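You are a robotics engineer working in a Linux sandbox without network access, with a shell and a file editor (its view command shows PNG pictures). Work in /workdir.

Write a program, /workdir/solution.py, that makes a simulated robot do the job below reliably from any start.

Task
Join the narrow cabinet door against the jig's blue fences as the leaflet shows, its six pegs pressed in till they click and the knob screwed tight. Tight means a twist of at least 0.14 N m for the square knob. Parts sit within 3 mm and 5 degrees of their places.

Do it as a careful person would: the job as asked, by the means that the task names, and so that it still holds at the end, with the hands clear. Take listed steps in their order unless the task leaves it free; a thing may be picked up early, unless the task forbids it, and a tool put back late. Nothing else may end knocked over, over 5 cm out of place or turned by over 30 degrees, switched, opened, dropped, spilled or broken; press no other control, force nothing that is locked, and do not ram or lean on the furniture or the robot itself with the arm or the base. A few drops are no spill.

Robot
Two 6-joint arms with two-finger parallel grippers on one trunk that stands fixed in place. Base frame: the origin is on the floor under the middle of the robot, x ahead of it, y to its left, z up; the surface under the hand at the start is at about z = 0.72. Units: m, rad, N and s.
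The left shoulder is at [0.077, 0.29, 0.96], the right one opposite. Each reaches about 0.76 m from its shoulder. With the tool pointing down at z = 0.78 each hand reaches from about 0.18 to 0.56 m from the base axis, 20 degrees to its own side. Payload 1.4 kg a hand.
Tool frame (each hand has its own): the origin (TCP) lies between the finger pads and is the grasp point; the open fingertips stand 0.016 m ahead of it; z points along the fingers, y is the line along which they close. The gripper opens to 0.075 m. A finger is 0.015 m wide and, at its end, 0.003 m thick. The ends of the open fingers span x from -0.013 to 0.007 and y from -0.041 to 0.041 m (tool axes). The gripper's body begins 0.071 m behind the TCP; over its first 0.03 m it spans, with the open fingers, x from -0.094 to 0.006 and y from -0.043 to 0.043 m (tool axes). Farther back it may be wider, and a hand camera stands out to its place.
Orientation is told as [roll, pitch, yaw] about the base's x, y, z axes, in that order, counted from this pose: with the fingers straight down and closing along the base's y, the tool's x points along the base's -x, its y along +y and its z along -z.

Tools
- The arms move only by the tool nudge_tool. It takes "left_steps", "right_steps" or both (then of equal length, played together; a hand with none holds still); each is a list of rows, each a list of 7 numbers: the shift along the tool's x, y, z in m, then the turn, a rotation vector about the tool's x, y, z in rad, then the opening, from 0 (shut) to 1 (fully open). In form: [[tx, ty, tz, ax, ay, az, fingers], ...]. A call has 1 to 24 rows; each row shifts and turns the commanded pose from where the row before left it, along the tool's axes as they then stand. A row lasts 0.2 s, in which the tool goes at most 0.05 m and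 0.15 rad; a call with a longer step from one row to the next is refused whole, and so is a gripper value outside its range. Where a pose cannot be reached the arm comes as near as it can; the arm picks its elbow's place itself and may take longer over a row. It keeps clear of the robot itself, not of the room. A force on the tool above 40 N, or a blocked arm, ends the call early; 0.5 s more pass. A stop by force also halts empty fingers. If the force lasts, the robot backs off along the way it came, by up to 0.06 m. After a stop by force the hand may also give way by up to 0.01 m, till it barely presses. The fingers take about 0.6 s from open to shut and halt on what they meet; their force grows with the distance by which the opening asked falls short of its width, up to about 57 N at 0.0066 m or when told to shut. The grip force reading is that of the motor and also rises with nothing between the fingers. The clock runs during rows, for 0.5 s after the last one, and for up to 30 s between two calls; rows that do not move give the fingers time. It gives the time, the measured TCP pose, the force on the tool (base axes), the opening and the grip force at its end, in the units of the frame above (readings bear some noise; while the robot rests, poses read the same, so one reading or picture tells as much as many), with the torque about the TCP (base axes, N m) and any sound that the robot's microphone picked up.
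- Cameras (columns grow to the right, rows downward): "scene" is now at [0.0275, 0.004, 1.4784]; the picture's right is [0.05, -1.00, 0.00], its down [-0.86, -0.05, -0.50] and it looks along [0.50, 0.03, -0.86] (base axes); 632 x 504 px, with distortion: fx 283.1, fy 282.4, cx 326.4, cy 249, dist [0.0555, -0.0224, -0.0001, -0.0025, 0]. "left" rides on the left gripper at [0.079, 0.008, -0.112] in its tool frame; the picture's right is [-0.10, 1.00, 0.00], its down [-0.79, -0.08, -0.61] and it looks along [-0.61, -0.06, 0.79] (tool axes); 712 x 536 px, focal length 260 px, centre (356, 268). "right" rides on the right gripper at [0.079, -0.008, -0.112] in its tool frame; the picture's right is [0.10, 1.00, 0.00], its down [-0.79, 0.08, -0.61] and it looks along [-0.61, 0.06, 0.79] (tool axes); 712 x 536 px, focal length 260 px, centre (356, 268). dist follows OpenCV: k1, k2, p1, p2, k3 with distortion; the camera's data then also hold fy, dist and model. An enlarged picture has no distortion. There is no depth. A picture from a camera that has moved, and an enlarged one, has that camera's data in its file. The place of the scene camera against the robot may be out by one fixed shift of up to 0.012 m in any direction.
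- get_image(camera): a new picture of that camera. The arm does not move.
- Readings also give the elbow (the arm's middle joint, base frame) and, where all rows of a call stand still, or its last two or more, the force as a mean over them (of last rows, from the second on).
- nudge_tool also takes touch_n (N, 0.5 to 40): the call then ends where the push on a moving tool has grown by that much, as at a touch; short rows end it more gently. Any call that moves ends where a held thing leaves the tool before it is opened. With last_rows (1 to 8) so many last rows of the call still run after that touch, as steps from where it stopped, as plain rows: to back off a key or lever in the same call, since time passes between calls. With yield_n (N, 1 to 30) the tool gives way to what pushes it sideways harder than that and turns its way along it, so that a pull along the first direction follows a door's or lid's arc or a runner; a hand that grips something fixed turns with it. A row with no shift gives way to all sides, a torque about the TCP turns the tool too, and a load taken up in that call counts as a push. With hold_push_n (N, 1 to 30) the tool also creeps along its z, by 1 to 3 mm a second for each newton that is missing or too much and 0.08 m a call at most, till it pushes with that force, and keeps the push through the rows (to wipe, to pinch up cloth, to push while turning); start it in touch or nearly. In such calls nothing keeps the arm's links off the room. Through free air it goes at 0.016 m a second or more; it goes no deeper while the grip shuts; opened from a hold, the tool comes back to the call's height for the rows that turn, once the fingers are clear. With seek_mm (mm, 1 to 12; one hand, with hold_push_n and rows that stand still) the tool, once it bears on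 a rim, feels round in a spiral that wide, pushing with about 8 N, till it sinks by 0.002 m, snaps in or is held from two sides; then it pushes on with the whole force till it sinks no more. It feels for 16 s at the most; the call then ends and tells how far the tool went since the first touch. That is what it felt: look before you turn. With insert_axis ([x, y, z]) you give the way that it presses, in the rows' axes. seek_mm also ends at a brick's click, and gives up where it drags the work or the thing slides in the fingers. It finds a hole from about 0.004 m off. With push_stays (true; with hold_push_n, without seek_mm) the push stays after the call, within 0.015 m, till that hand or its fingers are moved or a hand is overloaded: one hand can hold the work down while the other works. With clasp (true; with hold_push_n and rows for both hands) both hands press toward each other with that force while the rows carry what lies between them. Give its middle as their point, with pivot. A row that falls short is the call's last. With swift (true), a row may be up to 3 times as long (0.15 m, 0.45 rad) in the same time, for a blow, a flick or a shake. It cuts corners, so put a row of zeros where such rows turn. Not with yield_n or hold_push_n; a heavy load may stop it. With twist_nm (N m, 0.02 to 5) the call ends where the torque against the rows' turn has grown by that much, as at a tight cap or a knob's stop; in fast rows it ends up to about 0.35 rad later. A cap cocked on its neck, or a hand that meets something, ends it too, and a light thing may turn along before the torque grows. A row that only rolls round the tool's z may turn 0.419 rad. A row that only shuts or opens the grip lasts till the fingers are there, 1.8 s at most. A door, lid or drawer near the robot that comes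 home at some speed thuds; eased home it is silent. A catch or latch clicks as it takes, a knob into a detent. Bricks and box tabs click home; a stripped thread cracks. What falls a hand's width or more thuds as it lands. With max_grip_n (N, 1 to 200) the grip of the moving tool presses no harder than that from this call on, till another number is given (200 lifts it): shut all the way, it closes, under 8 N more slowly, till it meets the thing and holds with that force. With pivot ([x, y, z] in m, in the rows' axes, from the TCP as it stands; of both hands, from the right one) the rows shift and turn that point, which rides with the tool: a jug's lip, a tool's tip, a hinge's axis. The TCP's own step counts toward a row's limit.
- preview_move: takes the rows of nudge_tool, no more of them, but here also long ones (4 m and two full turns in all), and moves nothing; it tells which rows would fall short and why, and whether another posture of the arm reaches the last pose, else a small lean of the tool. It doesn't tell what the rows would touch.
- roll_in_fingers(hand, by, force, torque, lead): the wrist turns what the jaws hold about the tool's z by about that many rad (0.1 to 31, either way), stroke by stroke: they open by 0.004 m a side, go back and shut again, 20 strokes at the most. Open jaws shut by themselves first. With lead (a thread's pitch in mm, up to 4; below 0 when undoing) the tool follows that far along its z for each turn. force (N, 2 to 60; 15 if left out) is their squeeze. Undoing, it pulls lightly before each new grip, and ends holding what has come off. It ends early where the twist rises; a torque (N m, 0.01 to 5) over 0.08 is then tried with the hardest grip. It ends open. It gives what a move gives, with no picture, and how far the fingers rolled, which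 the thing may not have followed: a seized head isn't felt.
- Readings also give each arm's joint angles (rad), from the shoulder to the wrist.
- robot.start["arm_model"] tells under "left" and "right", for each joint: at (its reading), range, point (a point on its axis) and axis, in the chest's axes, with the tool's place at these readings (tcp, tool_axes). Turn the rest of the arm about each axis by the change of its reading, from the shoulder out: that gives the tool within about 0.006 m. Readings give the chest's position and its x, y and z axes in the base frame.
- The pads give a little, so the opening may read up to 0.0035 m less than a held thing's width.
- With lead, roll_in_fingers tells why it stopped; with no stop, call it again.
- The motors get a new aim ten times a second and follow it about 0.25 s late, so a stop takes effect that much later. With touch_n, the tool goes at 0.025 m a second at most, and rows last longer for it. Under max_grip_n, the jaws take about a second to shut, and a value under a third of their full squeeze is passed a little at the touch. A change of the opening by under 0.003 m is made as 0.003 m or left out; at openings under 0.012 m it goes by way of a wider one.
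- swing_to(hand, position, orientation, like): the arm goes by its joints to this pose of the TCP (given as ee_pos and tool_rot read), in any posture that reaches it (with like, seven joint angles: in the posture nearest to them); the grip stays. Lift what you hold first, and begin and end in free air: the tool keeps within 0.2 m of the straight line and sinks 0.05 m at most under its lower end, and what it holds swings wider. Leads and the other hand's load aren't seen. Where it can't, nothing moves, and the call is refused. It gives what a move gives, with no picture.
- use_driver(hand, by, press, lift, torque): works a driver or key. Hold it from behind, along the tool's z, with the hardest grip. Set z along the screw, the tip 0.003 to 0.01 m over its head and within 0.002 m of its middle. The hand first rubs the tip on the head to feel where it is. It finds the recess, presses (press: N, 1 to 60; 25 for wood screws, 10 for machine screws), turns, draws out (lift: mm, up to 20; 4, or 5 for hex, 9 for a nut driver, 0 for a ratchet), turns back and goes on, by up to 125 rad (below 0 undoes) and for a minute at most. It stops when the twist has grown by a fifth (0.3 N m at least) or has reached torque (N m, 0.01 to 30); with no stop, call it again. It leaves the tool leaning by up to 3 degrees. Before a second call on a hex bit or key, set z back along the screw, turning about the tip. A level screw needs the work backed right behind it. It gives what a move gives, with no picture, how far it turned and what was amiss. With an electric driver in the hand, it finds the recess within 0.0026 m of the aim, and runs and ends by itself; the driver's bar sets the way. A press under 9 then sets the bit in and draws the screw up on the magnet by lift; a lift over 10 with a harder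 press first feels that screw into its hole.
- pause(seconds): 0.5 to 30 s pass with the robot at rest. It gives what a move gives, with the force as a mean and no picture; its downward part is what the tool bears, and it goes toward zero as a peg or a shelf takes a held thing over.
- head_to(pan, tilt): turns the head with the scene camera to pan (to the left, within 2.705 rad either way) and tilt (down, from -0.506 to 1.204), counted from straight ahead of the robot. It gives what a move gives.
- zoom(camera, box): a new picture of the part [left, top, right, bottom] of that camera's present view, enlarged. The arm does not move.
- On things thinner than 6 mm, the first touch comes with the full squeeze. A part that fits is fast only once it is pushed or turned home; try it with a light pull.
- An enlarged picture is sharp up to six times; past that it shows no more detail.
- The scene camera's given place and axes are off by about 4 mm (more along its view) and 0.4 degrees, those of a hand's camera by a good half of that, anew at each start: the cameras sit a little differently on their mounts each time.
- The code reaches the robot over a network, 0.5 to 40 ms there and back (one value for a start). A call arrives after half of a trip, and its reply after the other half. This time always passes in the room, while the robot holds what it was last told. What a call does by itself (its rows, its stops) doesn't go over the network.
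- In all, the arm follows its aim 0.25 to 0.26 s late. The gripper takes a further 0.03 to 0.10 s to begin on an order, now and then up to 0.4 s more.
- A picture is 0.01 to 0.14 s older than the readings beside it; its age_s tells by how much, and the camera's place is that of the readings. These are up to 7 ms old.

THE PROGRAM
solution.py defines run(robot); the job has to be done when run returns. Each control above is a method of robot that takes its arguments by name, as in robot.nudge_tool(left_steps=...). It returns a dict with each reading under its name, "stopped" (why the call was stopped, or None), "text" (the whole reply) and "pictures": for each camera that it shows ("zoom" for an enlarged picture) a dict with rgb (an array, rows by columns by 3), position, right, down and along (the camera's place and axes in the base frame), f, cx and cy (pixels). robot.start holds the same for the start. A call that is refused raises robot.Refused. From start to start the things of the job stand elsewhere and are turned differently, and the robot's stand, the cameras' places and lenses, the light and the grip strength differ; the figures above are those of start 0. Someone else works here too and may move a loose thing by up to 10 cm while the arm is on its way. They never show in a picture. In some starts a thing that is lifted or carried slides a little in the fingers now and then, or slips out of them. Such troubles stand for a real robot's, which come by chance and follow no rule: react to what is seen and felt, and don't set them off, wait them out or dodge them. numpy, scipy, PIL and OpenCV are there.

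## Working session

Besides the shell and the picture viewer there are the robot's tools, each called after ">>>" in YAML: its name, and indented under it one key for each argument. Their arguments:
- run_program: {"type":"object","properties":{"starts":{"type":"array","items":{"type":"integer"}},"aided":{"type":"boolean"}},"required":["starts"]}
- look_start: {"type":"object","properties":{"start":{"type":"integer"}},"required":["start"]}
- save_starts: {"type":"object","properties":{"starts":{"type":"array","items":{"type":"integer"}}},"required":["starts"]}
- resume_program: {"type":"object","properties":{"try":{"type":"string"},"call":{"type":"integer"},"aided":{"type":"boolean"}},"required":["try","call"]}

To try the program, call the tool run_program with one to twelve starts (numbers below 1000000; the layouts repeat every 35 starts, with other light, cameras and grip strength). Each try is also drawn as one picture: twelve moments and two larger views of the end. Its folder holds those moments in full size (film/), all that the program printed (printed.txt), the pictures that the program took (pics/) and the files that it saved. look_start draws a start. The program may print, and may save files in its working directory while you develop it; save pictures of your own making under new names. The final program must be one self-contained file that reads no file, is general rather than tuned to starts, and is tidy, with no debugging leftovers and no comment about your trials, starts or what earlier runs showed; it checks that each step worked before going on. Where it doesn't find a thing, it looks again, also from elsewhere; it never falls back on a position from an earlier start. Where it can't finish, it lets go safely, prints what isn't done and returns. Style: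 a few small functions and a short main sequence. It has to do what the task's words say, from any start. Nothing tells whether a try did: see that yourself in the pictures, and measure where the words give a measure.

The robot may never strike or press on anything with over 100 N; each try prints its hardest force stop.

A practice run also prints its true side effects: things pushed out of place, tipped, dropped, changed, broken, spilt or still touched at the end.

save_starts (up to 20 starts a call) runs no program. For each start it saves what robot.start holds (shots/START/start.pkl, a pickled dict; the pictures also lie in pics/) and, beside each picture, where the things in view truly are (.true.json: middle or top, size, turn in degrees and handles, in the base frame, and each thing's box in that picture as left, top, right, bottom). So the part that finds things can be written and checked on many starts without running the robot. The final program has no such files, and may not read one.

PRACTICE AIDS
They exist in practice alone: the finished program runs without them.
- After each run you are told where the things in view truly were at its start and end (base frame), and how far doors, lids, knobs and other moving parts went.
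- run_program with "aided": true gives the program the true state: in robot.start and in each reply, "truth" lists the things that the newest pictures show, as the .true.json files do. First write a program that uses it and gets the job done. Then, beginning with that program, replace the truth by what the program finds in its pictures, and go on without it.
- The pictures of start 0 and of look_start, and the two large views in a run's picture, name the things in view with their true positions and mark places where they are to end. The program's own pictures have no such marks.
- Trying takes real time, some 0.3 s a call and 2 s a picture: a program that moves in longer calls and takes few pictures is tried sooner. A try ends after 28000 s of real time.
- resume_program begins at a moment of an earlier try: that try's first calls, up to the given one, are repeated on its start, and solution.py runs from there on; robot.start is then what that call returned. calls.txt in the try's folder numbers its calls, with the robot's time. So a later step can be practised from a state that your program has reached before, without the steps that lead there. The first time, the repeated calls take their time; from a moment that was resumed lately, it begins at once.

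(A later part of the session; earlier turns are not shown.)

```bash
cd /workdir && cat src/30_find.py src/40_arm.py
```

```text
# ---------------------------------------------------------------- finding things with the head camera

REGION = box(0.17, 0.83, -0.6, 0.6, TABLE, TABLE + 0.03)
CELL = 0.0025


def mosaic(tiles):
    """Enlarged pictures from one place, joined into one picture."""
    f = np.mean([tile["f"] for tile in tiles])
    corners = [((0, 0), tile["rgb"].shape[1::-1]) - np.array([tile["cx"], tile["cy"]]) for tile in tiles]
    corners = np.vstack([c * f / tile["f"] for c, tile in zip(corners, tiles)])
    centre, size = -corners.min(0), tuple(int(n) for n in np.ptp(corners, axis=0))
    total, weight = 0, 1e-6
    for tile in tiles:
        scale = f / tile["f"]
        warp = np.c_[scale * np.eye(2), centre - scale * np.array([tile["cx"], tile["cy"]])]
        inner = np.pad(np.ones(np.array(tile["rgb"].shape[:2]) - 6, np.uint8), 3)
        share = cv2.warpAffine(cv2.distanceTransform(inner, cv2.DIST_L1, 3).clip(0, 12), warp, size)[..., None]
        total = total + share * cv2.warpAffine(tile["rgb"], warp, size, flags=cv2.INTER_CUBIC)
        weight = weight + share
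    return Picture({**tiles[0], "rgb": np.uint8(total / weight), "f": f, "cx": centre[0], "cy": centre[1]})


class Overview:
    """A picture of the table from high up, and the search for things in it."""

    def __init__(self, picture, camera, cover):
        self.picture, self.camera, self.cover, self.maps = picture, camera, list(cover), {}
        self.xs, self.ys = (np.arange(REGION[0, k] - 0.03, REGION[-1, k], CELL / 2) for k in (0, 1))

    def open_view(self):
        """Which pixels no cover takes up."""
        mask = np.uint8(self.picture.rgb.any(2))
        for thing in self.cover:
            for solid in thing.shape.solids:
                corners = self.picture.pixels(self.camera, apply(thing.pose, solid))
                cv2.fillConvexPoly(mask, cv2.convexHull(np.int32(corners.clip(-9999, 9999))), 0)
        return cv2.erode(mask, np.ones((5, 5)))

    def edge_map(self, height):
        """Seen from straight above at this height: how near each cell is to an edge, for eight directions."""
        if height not in self.maps:
            points = np.stack(np.broadcast_arrays(self.xs, self.ys[:, None], TABLE + height), -1)
            pixels = self.picture.pixels(self.camera, points).astype(np.float32)
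            dx, dy, facing = gradients(cv2.remap(self.picture.tone, pixels, None, cv2.INTER_LINEAR))
            strength = ((np.hypot(dx, dy) - 0.012) / 0.04).clip(0, 1)
            near = np.array([cv2.blur(cv2.dilate(strength * way, np.ones((3, 3))), (3, 3)) for way in facing])
            near = np.where(cv2.remap(self.open_view, pixels, None, cv2.INTER_NEAREST), near, 0.2)
            self.maps[height] = np.pad(np.uint16(100 * near[:, ::2, ::2]), ((0, 0), (160, 160), (160, 160)))
        return self.maps[height]

    def candidates(self, kind, count):
        """The poses on the table in which the outer edges of the shape's upper faces lie best on edges."""
        shape = SHAPES[kind]
        beside = (shape.points[:, None] + ring(0.0025, 0, corners=4)[:4]) * (1, 1, 0)
        rims = np.all([shape.distance(beside + z * UP) > 0 for z in (0.0095, 0.018)], 0)
        upper = np.maximum(shape.one[:, 2], shape.other[:, 2]) > 0.99
        sides = [np.flatnonzero(upper & rim) for rim in rims.T]
        sides = np.array([side[np.linspace(0, len(side) - 1, 16).astype(int)] for side in sides])
        heights = np.array([0.0125, 0.019, 0.0245])[np.digitize(shape.points[sides, 2], (0.016, 0.022))]
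        rows, columns = len(self.ys[::2]), len(self.xs[::2])
        best, best_yaw = np.zeros((rows, columns)), np.zeros((rows, columns))
        limit = {"jig": 0.2, "knob": np.pi / 4}.get(kind, np.pi / 2)
        for yaw in np.arange(-limit, limit, 0.0035 / shape.radius):
            offsets = np.round(apply(flat(0, 0, 0, yaw), shape.points[sides])[..., :2] / CELL).astype(int) + 160
            facing = facing_of(apply(flat(0, 0, 0, yaw + np.pi / 2), shape.tangents[sides]))
            score = np.prod([sum((self.edge_map(height)[k, j:j + rows, i:i + columns] for (i, j), k, height in zip(*side)), 100)
                             for side in zip(offsets, facing, heights)], 0, float)
            best_yaw[score > best] = yaw
            best = np.maximum(best, score)
        for _ in range(count):
            j, i = np.unravel_index(best.argmax(), best.shape)
            cv2.circle(best, (int(i), int(j)), 7, 0, -1)
            yield flat(self.xs[2 * i], self.ys[2 * j], TABLE, best_yaw[j, i])

    def fit(self, kind, T, root, doubt=FIXED, more_cover=()):
        return Fit([self.picture], self.camera, np.eye(4), doubt, [(Thing(kind, T), root)], [*self.cover, *more_cover])

    def find_jig(self):
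        """Finds the jig and, by its known size, the true height and tilt of the camera."""
        fits = [self.fit("jig", T, sliding(0.008, 0.015), spread(0, 0, 0.008, 0.006, 0.006, 0)).search().refine()
                for T in self.candidates("jig", 4)]
        fit = max(fits, key=lambda fit: fit.matches[0])
        self.camera, self.maps = fit.keep(), {}
        return fit.things[0]

    def find_leaflet(self, jig):
        fits = [self.fit("leaflet", jig.pose @ flat(x, y), sliding(0.025, 0.12)).search().refine()
                for x in (0.07, 0.11, 0.15) for y in (-0.21, -0.16, -0.11)]
        return max(fits, key=lambda fit: fit.matches[0]).kept()

    def find_parts(self, wanted, known):
        """The best matches, as many of each kind as wanted, that overlap neither each other nor known things."""
        options, eye = [], self.camera[:3, 3]
        for kind in set(wanted):
            root = sliding(0.002, 0.002 / SHAPES[kind].radius)
            for T in self.candidates(kind, wanted.count(kind) + len(known) + 7):
                ray = T[:3, 3] + 0.016 * UP - eye
                ground = min(BOARD, ground_under(ray_at(eye, ray, BOARD + 0.016), known))
                T = pose(ray_at(eye, ray, ground + 0.016) - 0.016 * UP, T[:3, :3])
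                options += [self.fit(kind, T @ flat(0, 0, 0, yaw), root).refine().kept()
                            for yaw in ((0, np.pi) if kind == "stile" else (0,))]
        found = []
        for thing in sorted(options, key=lambda t: -t.match * t.shape.radius ** 0.15):
            if thing.kind.endswith("rail") and (thing.kind == "knob rail") != self.has_stud(thing):
                continue
            if (thing.match > 0.5 and [t.kind for t in found].count(thing.kind) < wanted.count(thing.kind)
                    and not any(overlap(thing, other) for other in found + known)):
                found.append(thing)
        return found

    def still_there(self, thing, things):
        """Whether the thing lies about where it did; its pose is then made exact."""
        others = [other for other in things if other is not thing]
        fit = self.fit(thing.kind, thing.pose, sliding(0.003, 0.003 / thing.shape.radius), more_cover=others).search().refine()
        thing.pose = fit.poses()[1]
        return fit.matches[0] > 0.6

    def has_stud(self, rail):
        spots = apply(rail.pose, np.vstack([ring(radius, z) for radius in (0.5, 1.5, 3) for z in (19, 23, 27)]) / 1000)
        pixels = self.picture.pixels(self.camera, spots).astype(np.float32)
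        tones = cv2.remap(self.picture.tone, pixels[None], None, cv2.INTER_LINEAR)[0]
        return np.ptp(tones, axis=0).max() > 0.25

    def hue(self):
        """Red over green and green over blue, judged against the grey table."""
        tone = np.log(cv2.GaussianBlur(self.picture.rgb.astype(np.float32), (0, 0), 0.8) + 8)
        hue = tone[..., :2] - tone[..., 1:]
        return hue - np.median(hue[(norm(hue) < 0.25) & (self.open_view > 0)], 0)

    def table_edge(self, start, outward):
        """Where the grey of the table, or the view of it, ends on the way outward from the start."""
        across = np.cross(UP, outward) * np.linspace(-0.14, 0.14, 40)[:, None]
        line = start + np.outer(np.arange(0, 0.35, 0.002), outward)
        pixels = self.picture.pixels(self.camera, line[:, None] + across).astype(np.float32)
        other = np.where(self.open_view, self.hue.sum(2) > 0.17, 1).astype(np.float32)
        off = cv2.remap(other, pixels, None, cv2.INTER_NEAREST, borderValue=1).mean(1) > 0.8
        return line[np.r_[off[:-1], True].argmax()]

    def walnut(self):
        """How much each pixel has the pegs' colour."""
        hue = self.hue
        return ((hue[..., 0] - 0.7 * np.abs(hue[..., 1] - 0.5 * hue[..., 0]) - 0.04) / 0.13).clip(0, 1) * self.open_view

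    def blobs(self, distance):
        """How much each pixel is the middle of a walnut spot as large as a peg's head at this distance."""
        size = 0.007 * self.picture.f / distance
        return size, cv2.GaussianBlur(self.walnut, (0, 0), 0.5 * size) - cv2.GaussianBlur(self.walnut, (0, 0), 1.6 * size)

    def find_pegs(self, count, known):
        (size, blobs), found = self.blobs(self.camera[2, 3] - TABLE), []
        for _ in range(count + 20):
            row, column = np.unravel_index(blobs.argmax(), blobs.shape)
            if blobs[row, column] < 0.2:
                break
            cv2.circle(blobs, (int(column), int(row)), int(1.8 * size), 0, -1)
            peg = self.peg_at(np.array([column, row]), known)
            if peg.match > 0.66 and all(norm(peg.place - other.place) > 0.011 for other in found + known):
                found.append(peg)
        return sorted(found, key=lambda peg: -peg.match)[:count]

    def peg_near(self, place, known):
        size, blobs = self.blobs(norm(place - self.camera[:3, 3]))
        pixels = np.stack(np.indices(blobs.shape)[::-1], -1)
        blobs = blobs * np.exp(-(norm(pixels - self.picture.pixels(self.camera, place)) / size / 2) ** 2)
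        return self.peg_at(pixels[np.unravel_index(blobs.argmax(), blobs.shape)], known)

    def peg_at(self, pixel, known):
        """The peg that best explains the colour and the edges around this pixel."""
        options = map(self.walnut_likeness, peg_poses(self.camera[:3, 3], self.ray(pixel), known))
        options = [(likeness - 0.25 * (T[2, 2] < 0.9 and T[2, 3] > BOARD + 0.01), T) for likeness, T in options]
        pegs = []
        for likeness, T in sorted(options, key=lambda pair: -pair[0])[:3]:
            pegs.append(self.fit("peg", T, sliding(0.001, 0.1), more_cover=known).refine((4, 3, 2)).kept())
            pegs[-1].match = 0.6 * likeness + 0.4 * pegs[-1].match
        return max(pegs, key=lambda peg: peg.match)

    def ray(self, pixel):
        return self.camera[:3, :3] @ np.r_[(pixel - self.picture.centre) / self.picture.f, 1]

    def walnut_likeness(self, T):
        """How well the outline of a peg near this pose covers the colour, and the pose shifted to fit best."""
        solids = SHAPES["peg"].solids[:1 if T[2, 2] > 0.9 else 2]
        middle = self.picture.pixels(self.camera, T[:3, 3])
        scale = norm(T[:3, 3] - self.camera[:3, 3]) / self.picture.f / 0.0004
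        outline = np.zeros((100, 100), np.float32)
        for solid in solids:
            corners = (self.picture.pixels(self.camera, apply(T, solid)) - middle) * scale + 49.5
            cv2.fillConvexPoly(outline, cv2.convexHull(np.int32(corners.round())), 1)
        patch = cv2.warpAffine(self.walnut, np.c_[scale * np.eye(2), 59.5 - scale * middle], (120, 120))
        _, likeness, _, corner = cv2.minMaxLoc(cv2.matchTemplate(patch, outline, cv2.TM_CCOEFF_NORMED))
        ray = self.ray(middle + (np.array(corner) - 10) / scale)
        return likeness, pose(ray_at(self.camera[:3, 3], ray, T[2, 3]), T[:3, :3])


def ray_at(eye, ray, height):
    return eye + ray * (height - eye[2]) / ray[2]


def ground_under(place, things):
    """The height of the highest surface at this place."""
    line = np.c_[np.tile(place[:2], (40, 1)), TABLE + 0.001 * np.arange(40) + 0.0005]
    inside = np.any([thing.shape.distance(apply(inverse(thing.pose), line)) < 0 for thing in things], 0)
    return line[inside, 2].max(initial=TABLE - 0.0005) + 0.0005


def peg_poses(eye, ray, known):
    """How a peg that is seen along this ray may rest: lying, on its head, or in a hole of the holder."""
    ground = ground_under(ray_at(eye, ray, TABLE + 0.007), known)
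    ground = ground_under(ray_at(eye, ray, ground + 0.007), known)
    for yaw in np.arange(24) * 15 * DEG:
        yield flat(*ray_at(eye, ray, ground + 0.007), yaw) @ pose(axes=turn((0, -np.pi / 2, 0)))
    yield pose(ray_at(eye, ray, ground + 0.005), FINGERS_DOWN)
    for thing in known:
        for hole in apply(thing.pose, thing.shape.holes):
            if norm(ray_at(eye, ray, hole[2] + 0.005) - hole - 0.005 * UP) < 0.009:
                yield pose(hole + 0.005 * UP)


def overlap(one, other):
    inner = [apply(inverse(b.pose) @ a.pose, a.shape.skin * 0.85 + a.shape.skin.mean(0) * 0.15) for a, b in ((one, other), (other, one))]
    return min(other.shape.distance(inner[0]).min(), one.shape.distance(inner[1]).min()) < -0.001

# ---------------------------------------------------------------- an arm, and how it differs from its readings

JOINTS = [0, 1, 3, 4, 5, 6]
USUAL_ERRORS = np.r_[[0] * 6, 0, 1, 11, 15, [0] * 8, 2.2, 1.3, 0.4, 0.2, 1.2, 0.6, [0] * 6] / 1000
ERROR_SIZES = np.r_[[40] * 6, 4, 4, 8, 8, 9, 9, 9, 15, 15, 1, 1, 1, [0.6] * 6, 1, 1, 1, 3, 3, 3] / 1000
PLAY = 0.0023
FRICTION_LAG = np.array([1.0, 5.5, 5.0, 8.0, 8.0, 8.0]) / 1000
FLEX = np.array([0, 0.3, 1.5, 11, 15, 0]) / 1000
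GIVE = FLEX + 1 / np.array([200, 500, 340, 18, 18, 18])
READING_NOISE = np.r_[[0.0003] * 3, [0.001] * 3]


def read_pose(reply, side):
    return pose(reply[side + "_ee_pos"], Rotation.from_euler("xyz", reply[side + "_tool_rot"]).as_matrix() @ FINGERS_DOWN)


def straight(*corners):
    """Poses close together on straight lines through the corners."""
    poses = [corners[0]]
    for corner in corners[1:]:
        leg = twist_to(poses[-1], corner)
        count = int(max(norm(leg[:3]) / 0.008, norm(leg[3:]) / 0.05)) + 2
        poses += list(twisted(poses[-1], np.outer(np.arange(1, count + 1) / count, leg)))
    return np.array(poses)


class Linkage:
    """The arm's joints, with a Kalman filter on its errors.

    The errors are: six joint offsets, four sags under gravity, the base's shift and tilt, the tool's shift, six
    backlashes, and a twist that holds only near the present pose.  `taut` tells which way each backlash is taken up.
    """

    def __init__(self, start, side):
        model = start["arm_model"][side]
        self.zero, self.limits = np.array(model["at"])[JOINTS], np.array(model["range"])[JOINTS].T + [[0.03], [-0.03]]
        self.limits[0, 2] = 0.36
        self.pivots = np.array(model["point"])[JOINTS] + start["chest position"]
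        self.axes = np.array(model["axis"])[JOINTS]
        self.axes /= norm(self.axes)[:, None]
        self.tool = pose(np.add(model["tcp"], start["chest position"]),
                         Rotation.from_matrix(np.transpose(model["tool_axes"])).as_matrix())
        self.errors, self.covariance, self.taut = USUAL_ERRORS, np.diag(ERROR_SIZES ** 2), np.zeros(6)

    def chain(self, q):
        """The tool's pose as it would be read, its twist for each joint, and the joints' places."""
        T, pivots, axes = pose(np.zeros((*q.shape[:-1], 3))), [], []
        for k, (pivot, axis) in enumerate(zip(self.pivots, self.axes)):
            pivots.append(T[..., :3, :3] @ pivot + T[..., :3, 3])
            axes.append(T[..., :3, :3] @ axis)
            R = turn((q[..., k, None] - self.zero[k]) * axis)
            T = T @ pose(pivot - R @ pivot, R)
        T, pivots, axes = T @ self.tool, np.stack(pivots, -2), np.stack(axes, -2)
        return T, np.concatenate([np.cross(axes, T[..., None, :3, 3] - pivots), axes], -1).swapaxes(-1, -2), pivots

    def gravity(self, q):
        """Roughly the torques that the links' weights put on the four middle joints."""
        T, twists, pivots = self.chain(q)
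        centres = [(pivots[..., k, :] + pivots[..., k + 1, :]) / 2 for k in (1, 2, 3)]
        centres += [pivots[..., 5, :], (T @ (-0.044, 0, -0.09, 1))[..., :3]]
        weights = 9.81 * np.array([1.3, 1.0, 0.45, 0.4, 0.6])
        return np.stack([sum(w * (np.cross(UP, c - pivots[..., j, :]) * twists[..., 3:, j]).sum(-1)
                             for c, w in zip(centres[j - 1:], weights[j - 1:])) for j in range(1, 5)], -1)

    def true(self, q):
        """The tool's true pose at these readings, and its twists for each error."""
        torques = self.gravity(q)
        bent = q + self.errors[:6]
        bent[..., 1:5] += self.errors[6:10] * torques
        T, twists, _ = self.chain(bent)
        slope = np.zeros((*q.shape[:-1], 6, len(self.errors)))
        slope[..., :6], slope[..., 6:10] = twists, twists[..., 1:5] * torques[..., None, :]
        slope[..., :5, 10:15], slope[..., :3, 15:18] = np.eye(5), T[..., :3, :3]
        slope[..., 18:24], slope[..., 24:] = -twists * self.taut, np.eye(6)
        for k in (0, 1):
            slope[..., :3, 13 + k] = np.cross(np.eye(3)[k], T[..., :3, 3] - self.pivots[0])
        return twisted(T, slope[..., 10:] @ self.errors[10:]), slope

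    def solve(self, targets, seed=None, rounds=18):
        """The readings that bring the tool to the targets, and by how much (m) they miss."""
        if seed is None:
            wrist = targets[..., :3, 3] - 0.19 * targets[..., :3, 2] - self.pivots[0]
            seed = np.zeros((*targets.shape[:-2], 6)) + (0, 0.6, 1.6, 0.6, 1.57, 0)
            seed[..., 0] = self.axes[0, 2] * np.arctan2(wrist[..., 1], wrist[..., 0])
        q, scale = np.zeros((*targets.shape[:-2], 6)) + seed, np.r_[1, 1, 1, 0.15, 0.15, 0.15]
        for _ in range(rounds):
            T, slope = self.true(q)
            miss, twists = twist_to(T, targets) * scale, slope[..., :6] * scale[:, None]
            if norm(miss).max() < 2e-5:
                break
            pull = np.einsum("...ij,...i->...j", twists, miss)
            free = ~((q <= self.limits[0]) & (pull < 0) | (q >= self.limits[1]) & (pull > 0))
            twists = twists * free[..., None, :]
            damping = (2e-5 + 0.2 * norm(miss) ** 2 / (norm(miss) + 0.01))[..., None, None] * np.eye(6)
            step = np.linalg.solve(twists.swapaxes(-1, -2) @ twists + damping, (pull * free)[..., None])[..., 0]
            q = (q + step).clip(*self.limits)
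        return q, norm(miss)

    def forget_local(self, travel):
        kept = np.r_[np.ones(24), np.full(6, np.exp(-travel / 0.15))]
        self.errors = self.errors * kept
        self.covariance = self.covariance * np.outer(kept, kept) + np.diag((1 - kept ** 2) * ERROR_SIZES ** 2)

    def doubt(self, q):
        slope = self.true(q)[1]
        return np.linalg.cholesky(slope @ self.covariance @ slope.T + np.diag(READING_NOISE ** 2))

    def learn(self, q, fit):
        """Takes in what a fit that began with doubt(q) has found out about the tool's pose."""
        gain = self.covariance @ self.true(q)[1].T @ np.linalg.inv(fit.roots[0][:, :6]).T
        self.errors = self.errors + gain @ fit.guess[:6]
        self.covariance = self.covariance - gain @ (np.eye(6) - np.linalg.inv(fit.information)[:6, :6]) @ gain.T


class Arm(Linkage):
    def __init__(self, robot, side):
        super().__init__(robot.start, side)
        self.robot, self.side, self.sign = robot, side, 1 if side == "left" else -1
        self.q, self.opening, self.held, self.hold = self.zero, 0.075, None, None
        self.parking = pose((0.15, 0.55 * self.sign, 1.02), tool_axes(0.9 * self.sign, 0))
        self.view = Picture(robot.start["pictures"][side])
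        self.note(robot.start)
        self.command = self.read
        self.mount = inverse(self.read) @ self.view.told

    def note(self, reply):
        self.reply, self.read = reply, read_pose(reply, self.side)
        self.width, self.force = reply[self.side + "_width"], np.array(reply[self.side + "_ft_force"])
        q = self.readings_for(self.read, np.array(reply[self.side + "_joint angles"])[JOINTS])
        self.forget_local(0.25 * norm(q - self.q))
        self.q, self.taut = q, (self.taut + (q - self.q) / PLAY).clip(-1, 1)

    def readings_for(self, T, q, damping=1e-3):
        for _ in range(2):
            there, twists, _ = self.chain(q)
            q = q + np.linalg.solve(twists.T @ twists + damping * np.eye(6), twists.T @ twist_to(there, T))
        return q

    @property
    def pose(self):
        return self.true(self.q)[0]

    def send(self, commands, **options):
        """Plays poses, as the robot would read them, row by row; tells whether all were played."""
        self.stopped = None
        for first in range(0, len(commands), 24):
            poses = np.array([self.command, *commands[first:first + 24]])
            steps = twist_to(np.eye(4), inverse(poses[:-1]) @ poses[1:])
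            rows = [[*step, float(self.opening / 0.075)] for step in steps.tolist()]
            self.note(self.robot.nudge_tool(**{self.side + "_steps": rows}, **options))
            self.command = poses[-1]
            if self.reply["stopped"]:
                self.stopped = self.reply
                self.swing(self.read)
                return False
        return True

    def play(self, commands, pace, **options):
        """Goes through these joint commands, easing in and out."""
        poses = np.array([self.command, *self.chain(np.array(commands))[0]])
        legs = twist_to(poses[:-1], poses[1:])
        time = np.r_[0, np.cumsum(np.maximum(norm(legs[:, :3]) / 0.046, norm(legs[:, 3:]) / 0.138) / pace + 1e-9)]
        count = int(np.ceil(time[-1] + 1.2))
        speeds = np.minimum(np.minimum(np.arange(count) + 0.6, np.arange(count)[::-1] * 0.5 + 0.25), 1)
        at = np.interp(np.cumsum(speeds) / speeds.sum() * time[-1], time, np.arange(len(time)))
        leg = at.astype(int).clip(0, len(legs) - 1)
        poses = twisted(poses[leg], legs[leg] * (at - leg)[:, None])
        return self.send([*poses, poses[-1]], **options)

    @property
    def lead(self):
        """How far each joint's command is ahead of its reading."""
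        return self.readings_for(self.command, self.q, 1e-7) - self.q

    def follow(self, path, pace, **options):
        """Goes through these joint readings, with each joint's command ahead by its friction and backlash."""
        lead, taut, commands = self.lead, self.taut, []
        for q, step in zip(path, np.diff([self.q, *path], axis=0)):
            lead, taut = (lead + 6 * step).clip(-FRICTION_LAG, FRICTION_LAG), (taut + step / PLAY).clip(-1, 1)
            commands.append(q + lead + (taut - self.taut) * self.errors[18:24])
        arrived = self.play(commands, pace, **options)
        if arrived:
            self.taut = taut
        return arrived

    def move(self, *targets, pace=0.4, **options):
        """Straight lines of the tool through the targets."""
        path, miss = self.solve(straight(self.pose, *targets)[1:], self.q)
        if miss.max() > 0.006:
            raise Trouble("the way is out of reach")
        return self.follow(path, pace, **options)

    def shift(self, by, stride=0.003, **options):
        """A small move by the three big joints alone, which stick and slip less than those of the wrist."""
        slope, count = self.true(self.q)[1][:3, :3], int(norm(by) / stride) + 1
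        step = np.r_[np.linalg.solve(slope.T @ slope + 2e-4 * np.eye(3), slope.T @ by), 0, 0, 0]
        way = np.sign(step) * (np.abs(step) > 0.0005)
        start = self.q + way * FRICTION_LAG + np.abs(way) * (way - self.taut) * self.errors[18:24]
        before = self.pose
        arrived = self.send(self.chain(start + np.outer(np.r_[1:count + 1, count] / count, step))[0], **options)
        debug("shift", self, by, before, step)
        return arrived

    def miss(self, target, point=(0, 0, 0)):
        """The way from a point that rides on the tool to where it is with the tool at the target."""
        return apply(target, point) - apply(self.pose, point)

    def bearing(self, point):
        """Where a point that rides on the tool is, with the links bent by the upward force on it."""
        twists = self.true(self.q)[1][:3, 1:5]
        return apply(self.pose, point) + twists @ (FLEX[1:5] * twists[2] * max(0.0, self.force[2] - 1))

    def creep(self, spot, point=(0, 0, 0), force=8, tolerance=0.0005):
        """Brings a point of the tool down to the spot in small steps, or till it clicks or pushes this hard.

        Once it bears, the commands of all joints lead so that the push stays upright.  Tells whether it clicked.
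        """
        command, level = self.q + self.lead, self.bearing(point)[2]
        for count in range(80):
            at, twists = self.bearing(point), self.true(self.q)[1][:3, :6]
            debug("press", self, spot - at)
            if norm(spot - at) < tolerance + 0.00003 * count or self.force[2] > force:
                return False
            bears = np.clip((self.force[2] - 2) / 3, 0, 1)
            level = np.clip(level + bears * (at[2] - level), at[2] - 0.004, at[2] + 0.004)
            down = min(level - spot[2], 2.2 * tolerance if norm((spot - at)[:2]) < 2.2 * tolerance and bears < 0.5 else 0.0004)
            steps = np.linalg.solve(twists[:, :3].T @ twists[:, :3] + 2e-4 * np.eye(3), twists[:, :3].T)
            gains = 0.25 * bears + (1 - bears) * np.array([0.7, 0.6, 0.25])
            command[:3] += gains * (steps @ (np.r_[spot[:2], level] - at).clip(-0.004, 0.004)) - steps[:, 2] * down
            command, level = command - 1.6 * bears * GIVE * twists[2], level - down
            if not self.send([self.chain(command)[0]] * 2):
                raise Trouble("the hand was stopped on its way down")
            if "snap" in self.reply["text"] or "click" in self.reply["text"]:
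                return True
        return False

    def ease(self):
        """Takes the push off the tool."""
        self.play([self.q + FLEX * self.true(self.q)[1][2, :6] * max(0.0, self.force[2])], 0.2)

    def grip(self, opening, **options):
        self.opening = min(opening, 0.075)
        self.send([self.command] * 2, **options)

    def swing(self, T):
        """Goes by the robot's own way to a pose as it is read, which also renews the record of the command."""
        self.note(self.robot.swing_to(
            hand=self.side, position=T[:3, 3].tolist(), like=np.insert(self.q, 2, 0).tolist(),
            orientation=Rotation.from_matrix(T[:3, :3] @ FINGERS_DOWN).as_euler("xyz").tolist()))
        self.command = T

    def picture(self, points=None, margin=0.02):
        """A picture of the hand's camera, enlarged around the points if there are any."""
        if points is None:
            return Picture(self.robot.get_image(camera=self.side)["pictures"][self.side])
        view, camera = self.view, self.pose @ self.mount
        pixels = view.pixels(camera, points).clip(0, view.size)
        half = np.ptp(pixels, axis=0) / 2 + margin * view.f / norm(points.mean(0) - camera[:3, 3])
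        half = view.size / 2 * np.clip((2 * half / view.size).max(), 1 / 6, 1)
        middle = ((pixels.min(0) + pixels.max(0)) / 2).clip(half, view.size - half)
        return Picture(self.robot.zoom(camera=self.side, box=np.r_[middle - half, middle + half].tolist())["pictures"]["zoom"])

    def find_mount(self):
        """The open fingertips show how the camera sits on the hand."""
        picture = self.picture(apply(self.pose, OPEN_TIPS.points), 0.008)
        fit = Fit([picture], self.mount, np.eye(4), spread(*[0.0025] * 3, *[0.004] * 3),
                  [(Thing("tips", np.eye(4), OPEN_TIPS), FIXED)]).search().refine()
        if fit.matches[0] > 0.8:
            self.mount = fit.keep()
        return fit.matches[0] > 0.8
```

```bash
cd /workdir && cat src/50_bench.py
```

```text
# ---------------------------------------------------------------- the bench and what lies on it

PARTS = ["stile", "stile", "rail", "rail", "knob rail", "panel", "panel", "knob", "holder"] + ["peg"] * 6
TIP_SIDES = [(5.5, 16), (-5.2, 15), (-23.2, -6), (-70, -61), (6, -61), (6, -6)]


def finger_points():
    """Points on the edges of the finger on the +y side when shut, with the room that each needs."""
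    corners = np.array([(x, np.interp(-z, (-16, 6, 61), (3.2, 6, 26)), z) for x, z in TIP_SIDES])
    shares = [np.linspace(0, 1, n, endpoint=False)[:, None] for n in (4, 8, 6, 1, 6, 8)]
    outer = np.vstack([a + (b - a) * share for a, b, share in zip(corners, np.roll(corners, -1, 0), shares)])
    points = np.vstack([outer, outer * (1, 0, 1)]) / 1000
    return points, np.interp(-points[:, 2], (0, 0.05), (0.0, 0.003))


FINGER_POINTS, FINGER_ROOM = finger_points()
BODY_POINTS = np.array([(x, y, z) for x in (-94, -60, -25, 6) for y in np.linspace(-43, 43, 7) for z in (-71, -101)]) / 1000
STALK_POINTS = np.array([(79, 0, -114), (60, 0, -119), (40, 0, -124), (20, 0, -129), (-44, 0, -140), (-44, 0, -190)]) / 1000
STALK_ROOM = [0.017, 0.01, 0.01, 0.01, 0.045, 0.055]


def hand_points(opening):
    finger = FINGER_POINTS + (0, opening / 2, 0)
    return (np.vstack([finger, finger * (1, -1, 1), BODY_POINTS, STALK_POINTS]),
            np.r_[FINGER_ROOM, FINGER_ROOM, np.full(len(BODY_POINTS), 0.003), STALK_ROOM])


def clearance(poses, points, room, things):
    """For each pose, the least gap between the points that ride on it and the things; up to 3 cm."""
    gaps = np.full(len(poses), 0.03)
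    for thing in things:
        relative = inverse(thing.pose) @ poses
        near = np.flatnonzero(thing.shape.distance(relative[:, :3, 3]) < norm(points).max() + 0.06)
        spots = apply(relative[near], points)
        rooms = np.broadcast_to(room, spots.shape[:2])
        low, high = thing.shape.bounds
        rows, columns = np.nonzero(np.maximum(low - spots, spots - high).max(-1) - rooms < 0.03)
        np.minimum.at(gaps, near[rows], thing.shape.distance(spots[rows, columns]) - rooms[rows, columns])
    return gaps


def block(kind, *bounds):
    return Thing(kind, np.eye(4), Shape([box(*np.multiply(bounds, 1000))], step=500))


BASE_PLATE = block("base plate", -1, 0.19, -0.45, 0.45, 0.81, 0.92)


def plate_gaps(arm, q):
    """The room between the hand and the robot's own base plate, which the robot judges by its readings."""
    return clearance(arm.chain(q)[0], *hand_points(0.05), [BASE_PLATE])


class Bench:
    """What is known about the table, the things on it and the arms."""

    def __init__(self, robot):
        self.robot, self.arms = robot, [Arm(robot, "left"), Arm(robot, "right")]
        self.loose, self.joined, self.active, self.play = [], [], None, FIXED
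        for arm in self.arms:
            arm.swing(arm.parking)
        robot.head_to(pan=0.0, tilt=1.04)
        self.scene = Picture(robot.get_image(camera="scene")["pictures"]["scene"])
        picture = self.head_picture()
        view = Overview(picture, picture.told, [TRUNK])
        self.jig = view.find_jig()
        if self.jig.match < 0.6:
            raise Trouble("the jig is not in sight")
        self.leaflet, self.head = view.find_leaflet(self.jig), view.camera
        self.left = view.table_edge(apply(self.jig.pose, (-0.05, 0.05, 0)), (0, 1, 0))[1]
        self.furnish()
        self.find_loose(Overview(picture, self.head, [TRUNK, self.leaflet]))
        self.front = min(apply(thing.pose, thing.shape.skin)[:, 0].min() for thing in self.things)

    def furnish(self):
        self.table = block("table", -1, 2, -2, 2, 0, TABLE)
        self.furniture = [self.leaflet, block("chest", self.jig.place[0] - 0.14, 2, self.left, 2, 0, TABLE + 0.125)]

    @property
    def things(self):
        """All that stands on the table."""
        return [thing for thing in (self.jig, *self.joined, *self.loose) if all(thing is not arm.held for arm in self.arms)]

    def head_zoom(self, points):
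        pixels = self.scene.pixels(self.scene.told, points)
        middle = (pixels.min(0) + pixels.max(0)) / 2
        half = self.scene.size / 2 * max(1 / 6, ((np.ptp(pixels, axis=0) + 8) / self.scene.size).max())
        return self.robot.zoom(camera="scene", box=np.r_[middle - half, middle + half].tolist())["pictures"]["zoom"]

    def head_picture(self):
        tiles = itertools.product(((0.17, 0.45), (0.45, 0.83)), ((-0.6, -0.19), (-0.19, 0.19), (0.19, 0.6)))
        return mosaic([self.head_zoom(box(*xs, *ys, TABLE, TABLE)) for xs, ys in tiles])

    def missing(self):
        return list((Counter(PARTS) - Counter(thing.kind for thing in self.joined + self.loose)).elements())

    def find_loose(self, view):
        missing = self.missing()
        self.loose += view.find_parts([kind for kind in missing if kind != "peg"], self.things)
        self.loose += view.find_pegs(missing.count("peg"), self.things)

    def survey(self):
        """Keeps the loose things that are still where they were, and looks for the others anew."""
        self.use(None)
        view = Overview(self.head_picture(), self.head, [TRUNK, self.leaflet])
        self.loose = [thing for thing in self.loose if thing.kind != "peg" and view.still_there(thing, self.things)]
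        self.find_loose(view)

    def inspect(self, part, root):
        """Parks the hands and measures a part against the jig in an enlarged picture of the head camera."""
        self.use(None)
        picture = Picture(self.head_zoom(apply(self.jig.pose, box(-0.165, 0.02, -0.35, 0.024, 0.012, 0.03))))
        loose = [(part, root)] + [(thing, FIXED) for thing in self.joined if thing is not part and self.play.size]
        fit = Fit([picture], self.head, np.eye(4), spread(0.0005, 0.0005, 0, 0, 0, 0), loose,
                  self.things_but(*dict(loose)), self.joined, 2 * self.play).search()
        fit.keep()
        loose = [(part, root), (self.jig, FIXED)] + [(thing, self.looseness(thing)) for thing in self.joined if thing is not part]
        fit = Fit([picture], self.head, np.eye(4), spread(0.0005, 0.0005, 0.0005, 0, 0, 0.001), loose,
                  group=self.joined, play=self.play).refine((4, 3, 3, 2))
        debug("inspect", fit, part)
        if fit.matches[0] < 0.5:
            raise Trouble(f"the {part.kind} is not where it should be")
        fit.keep()

    def any(self, kind):
        """A loose thing of this kind."""
        for thing in self.loose:
            if thing.kind == kind:
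                return thing
        raise Trouble(f"no {kind} is in sight")

    def things_but(self, *these):
        return [thing for thing in self.things if all(thing is not other for other in these)]

    def use(self, arm):
        """Only one arm at a time is over the table."""
        if self.active not in (None, arm):
            other, here = self.active, self.active.pose
            other.follow(other.solve(straight(here, shifted(here, UP * max(0.0, TABLE + 0.16 - here[2, 3]))), other.q)[0], 0.8)
            other.swing(other.parking)
        self.active = arm

    def gaps(self, tools, opening, ignore=(), held=None, hold=None):
        """How far the hand, and what it holds, stays from everything at each of these poses."""
        obstacles = self.things_but(*ignore) + self.furniture + [self.table]
        gaps = clearance(tools, *hand_points(opening), obstacles)
        if held is not None:
            gaps = np.minimum(gaps, clearance(tools, apply(inverse(hold), held.shape.skin), 0.0, obstacles))
        return gaps

    def travel(self, arm, target):
        """Lifts the hand just enough to pass over everything, and brings it to the target."""
        self.use(arm)
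        here, best = arm.pose, (0.0, None)
        if arm.solve(target)[1] > 0.003:
            raise Trouble("the place is out of reach")
        for lift in (0.0, 0.015, 0.03, 0.05, 0.08, 0.12, 0.18):
            ends = [shifted(T, UP * max(0.0, min(here[2, 3], target[2, 3]) + lift - T[2, 3])) for T in (here, target)]
            up, down = arm.solve(straight(here, ends[0]), arm.q)[0], arm.solve(straight(ends[1], target))[0]
            across = np.linspace(up[-1], down[0], int(np.abs(down[0] - up[-1]).max() / 0.025) + 2)
            tools = arm.true(across)[0]
            tools[:, 2, 3] = np.maximum(tools[:, 2, 3], np.linspace(tools[0, 2, 3], tools[-1, 2, 3], len(tools)))
            path = np.vstack([up, arm.solve(tools, across, 5)[0], down])
            tools = arm.true(path)[0]
            gaps = self.gaps(tools, max(arm.opening, arm.width), held=arm.held, hold=arm.hold)
            gaps = np.minimum(gaps, plate_gaps(arm, path) + 0.005)
            gap = gaps[len(up):-len(down)].min()
            legs_free = gaps[:len(up)].min() > min(0, gaps[0]) - 0.002 and gaps[-len(down):].min() > 0
            if legs_free and gap > best[0] and np.abs(np.diff(path, axis=0)).max() < 0.3:
                best = gap, path
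            if best[0] > 0.012:
                break
        if best[0] < 0.002:
            raise Trouble("there is no free way")
        if not arm.follow(best[1], 0.6 if arm.held else 0.9):
            raise Trouble("the hand was stopped on its way")

    def look(self, arm, focus=None, root=FIXED, close=None):
        """Fits the things in the hand's picture, and in one enlarged around the close points; the arm learns from it.

        Tells how well the focus matched.
        """
        self.picture = arm.picture()
        pictures = [self.picture] + ([] if close is None else [arm.picture(close, 0.012)])
        tool, loose = arm.pose, [(focus, root)] if focus else []
        for thing in self.things:
            seen = self.picture.within(self.picture.pixels(tool @ arm.mount, apply(thing.pose, thing.shape.points))).mean()
            size = thing.shape.radius * self.picture.f / norm(thing.place - tool[:3, 3])
            if thing is not focus and seen > 0.05 and size > 20:
                loose.append((thing, FIXED))
        cover = [self.leaflet, *gripper_things(tool, arm.width)]
        if arm.held:
            arm.held.pose = tool @ inverse(arm.hold)
            cover.append(arm.held)
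        rough = Fit(pictures, tool, arm.mount, arm.doubt(arm.q), loose, cover, self.joined, self.play).search()
        loose = [(thing, root if thing in (focus, self.jig) else self.looseness(thing)) for thing, root in loose]
        fit = Fit(pictures, tool, arm.mount, arm.doubt(arm.q), loose, cover, self.joined, self.play)
        fit.guess[:len(rough.guess)] = rough.guess
        fit.refine()
        debug("look", fit, arm, focus)
        if fit.overall < 0.45:
            return 0.0
        arm.learn(arm.q, fit)
        fit.move_group()
        if focus and fit.matches[0] > 0.45:
            focus.pose = fit.poses()[1]
        return fit.matches[0] if focus else fit.overall

    def looseness(self, thing):
        shift = 0.0005 if thing in self.joined else 0.001
        return sliding(shift, min(0.03, 0.6 * shift / thing.shape.radius))

    def calibrate(self, arm):
        """A few looks at the jig from different sides teach the arm its errors."""
        middle = apply(self.jig.pose, (-0.11, -0.165 + 0.04 * arm.sign, 0))
        ahead = np.arctan2(*(middle - arm.pivots[0])[1::-1])
        views = [((-0.05, 0, 0.17), 0, 12), ((-0.02, 0.05, 0.11), -0.7, 25), ((-0.05, -0.05, 0.1), 0.7, 15),
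                 ((-0.03, 0, 0.08), 0, 30)]
        mounted, good = False, 0
        for offset, yaw, tilt in views * 2:
            targets = np.array([pose(middle + offset, tool_axes(ahead + yaw, (tilt + more) * DEG)) for more in range(0, 31, 5)])
            self.travel(arm, targets[(strain(self, arm, targets, 0.075, []) + 0.2 * np.arange(len(targets))).argmin()])
            mounted = mounted or arm.find_mount()
            good += self.look(arm) > 0.6
            if mounted and good == len(views):
                return
        raise Trouble(f"the {arm.side} camera does not match what it sees")
```

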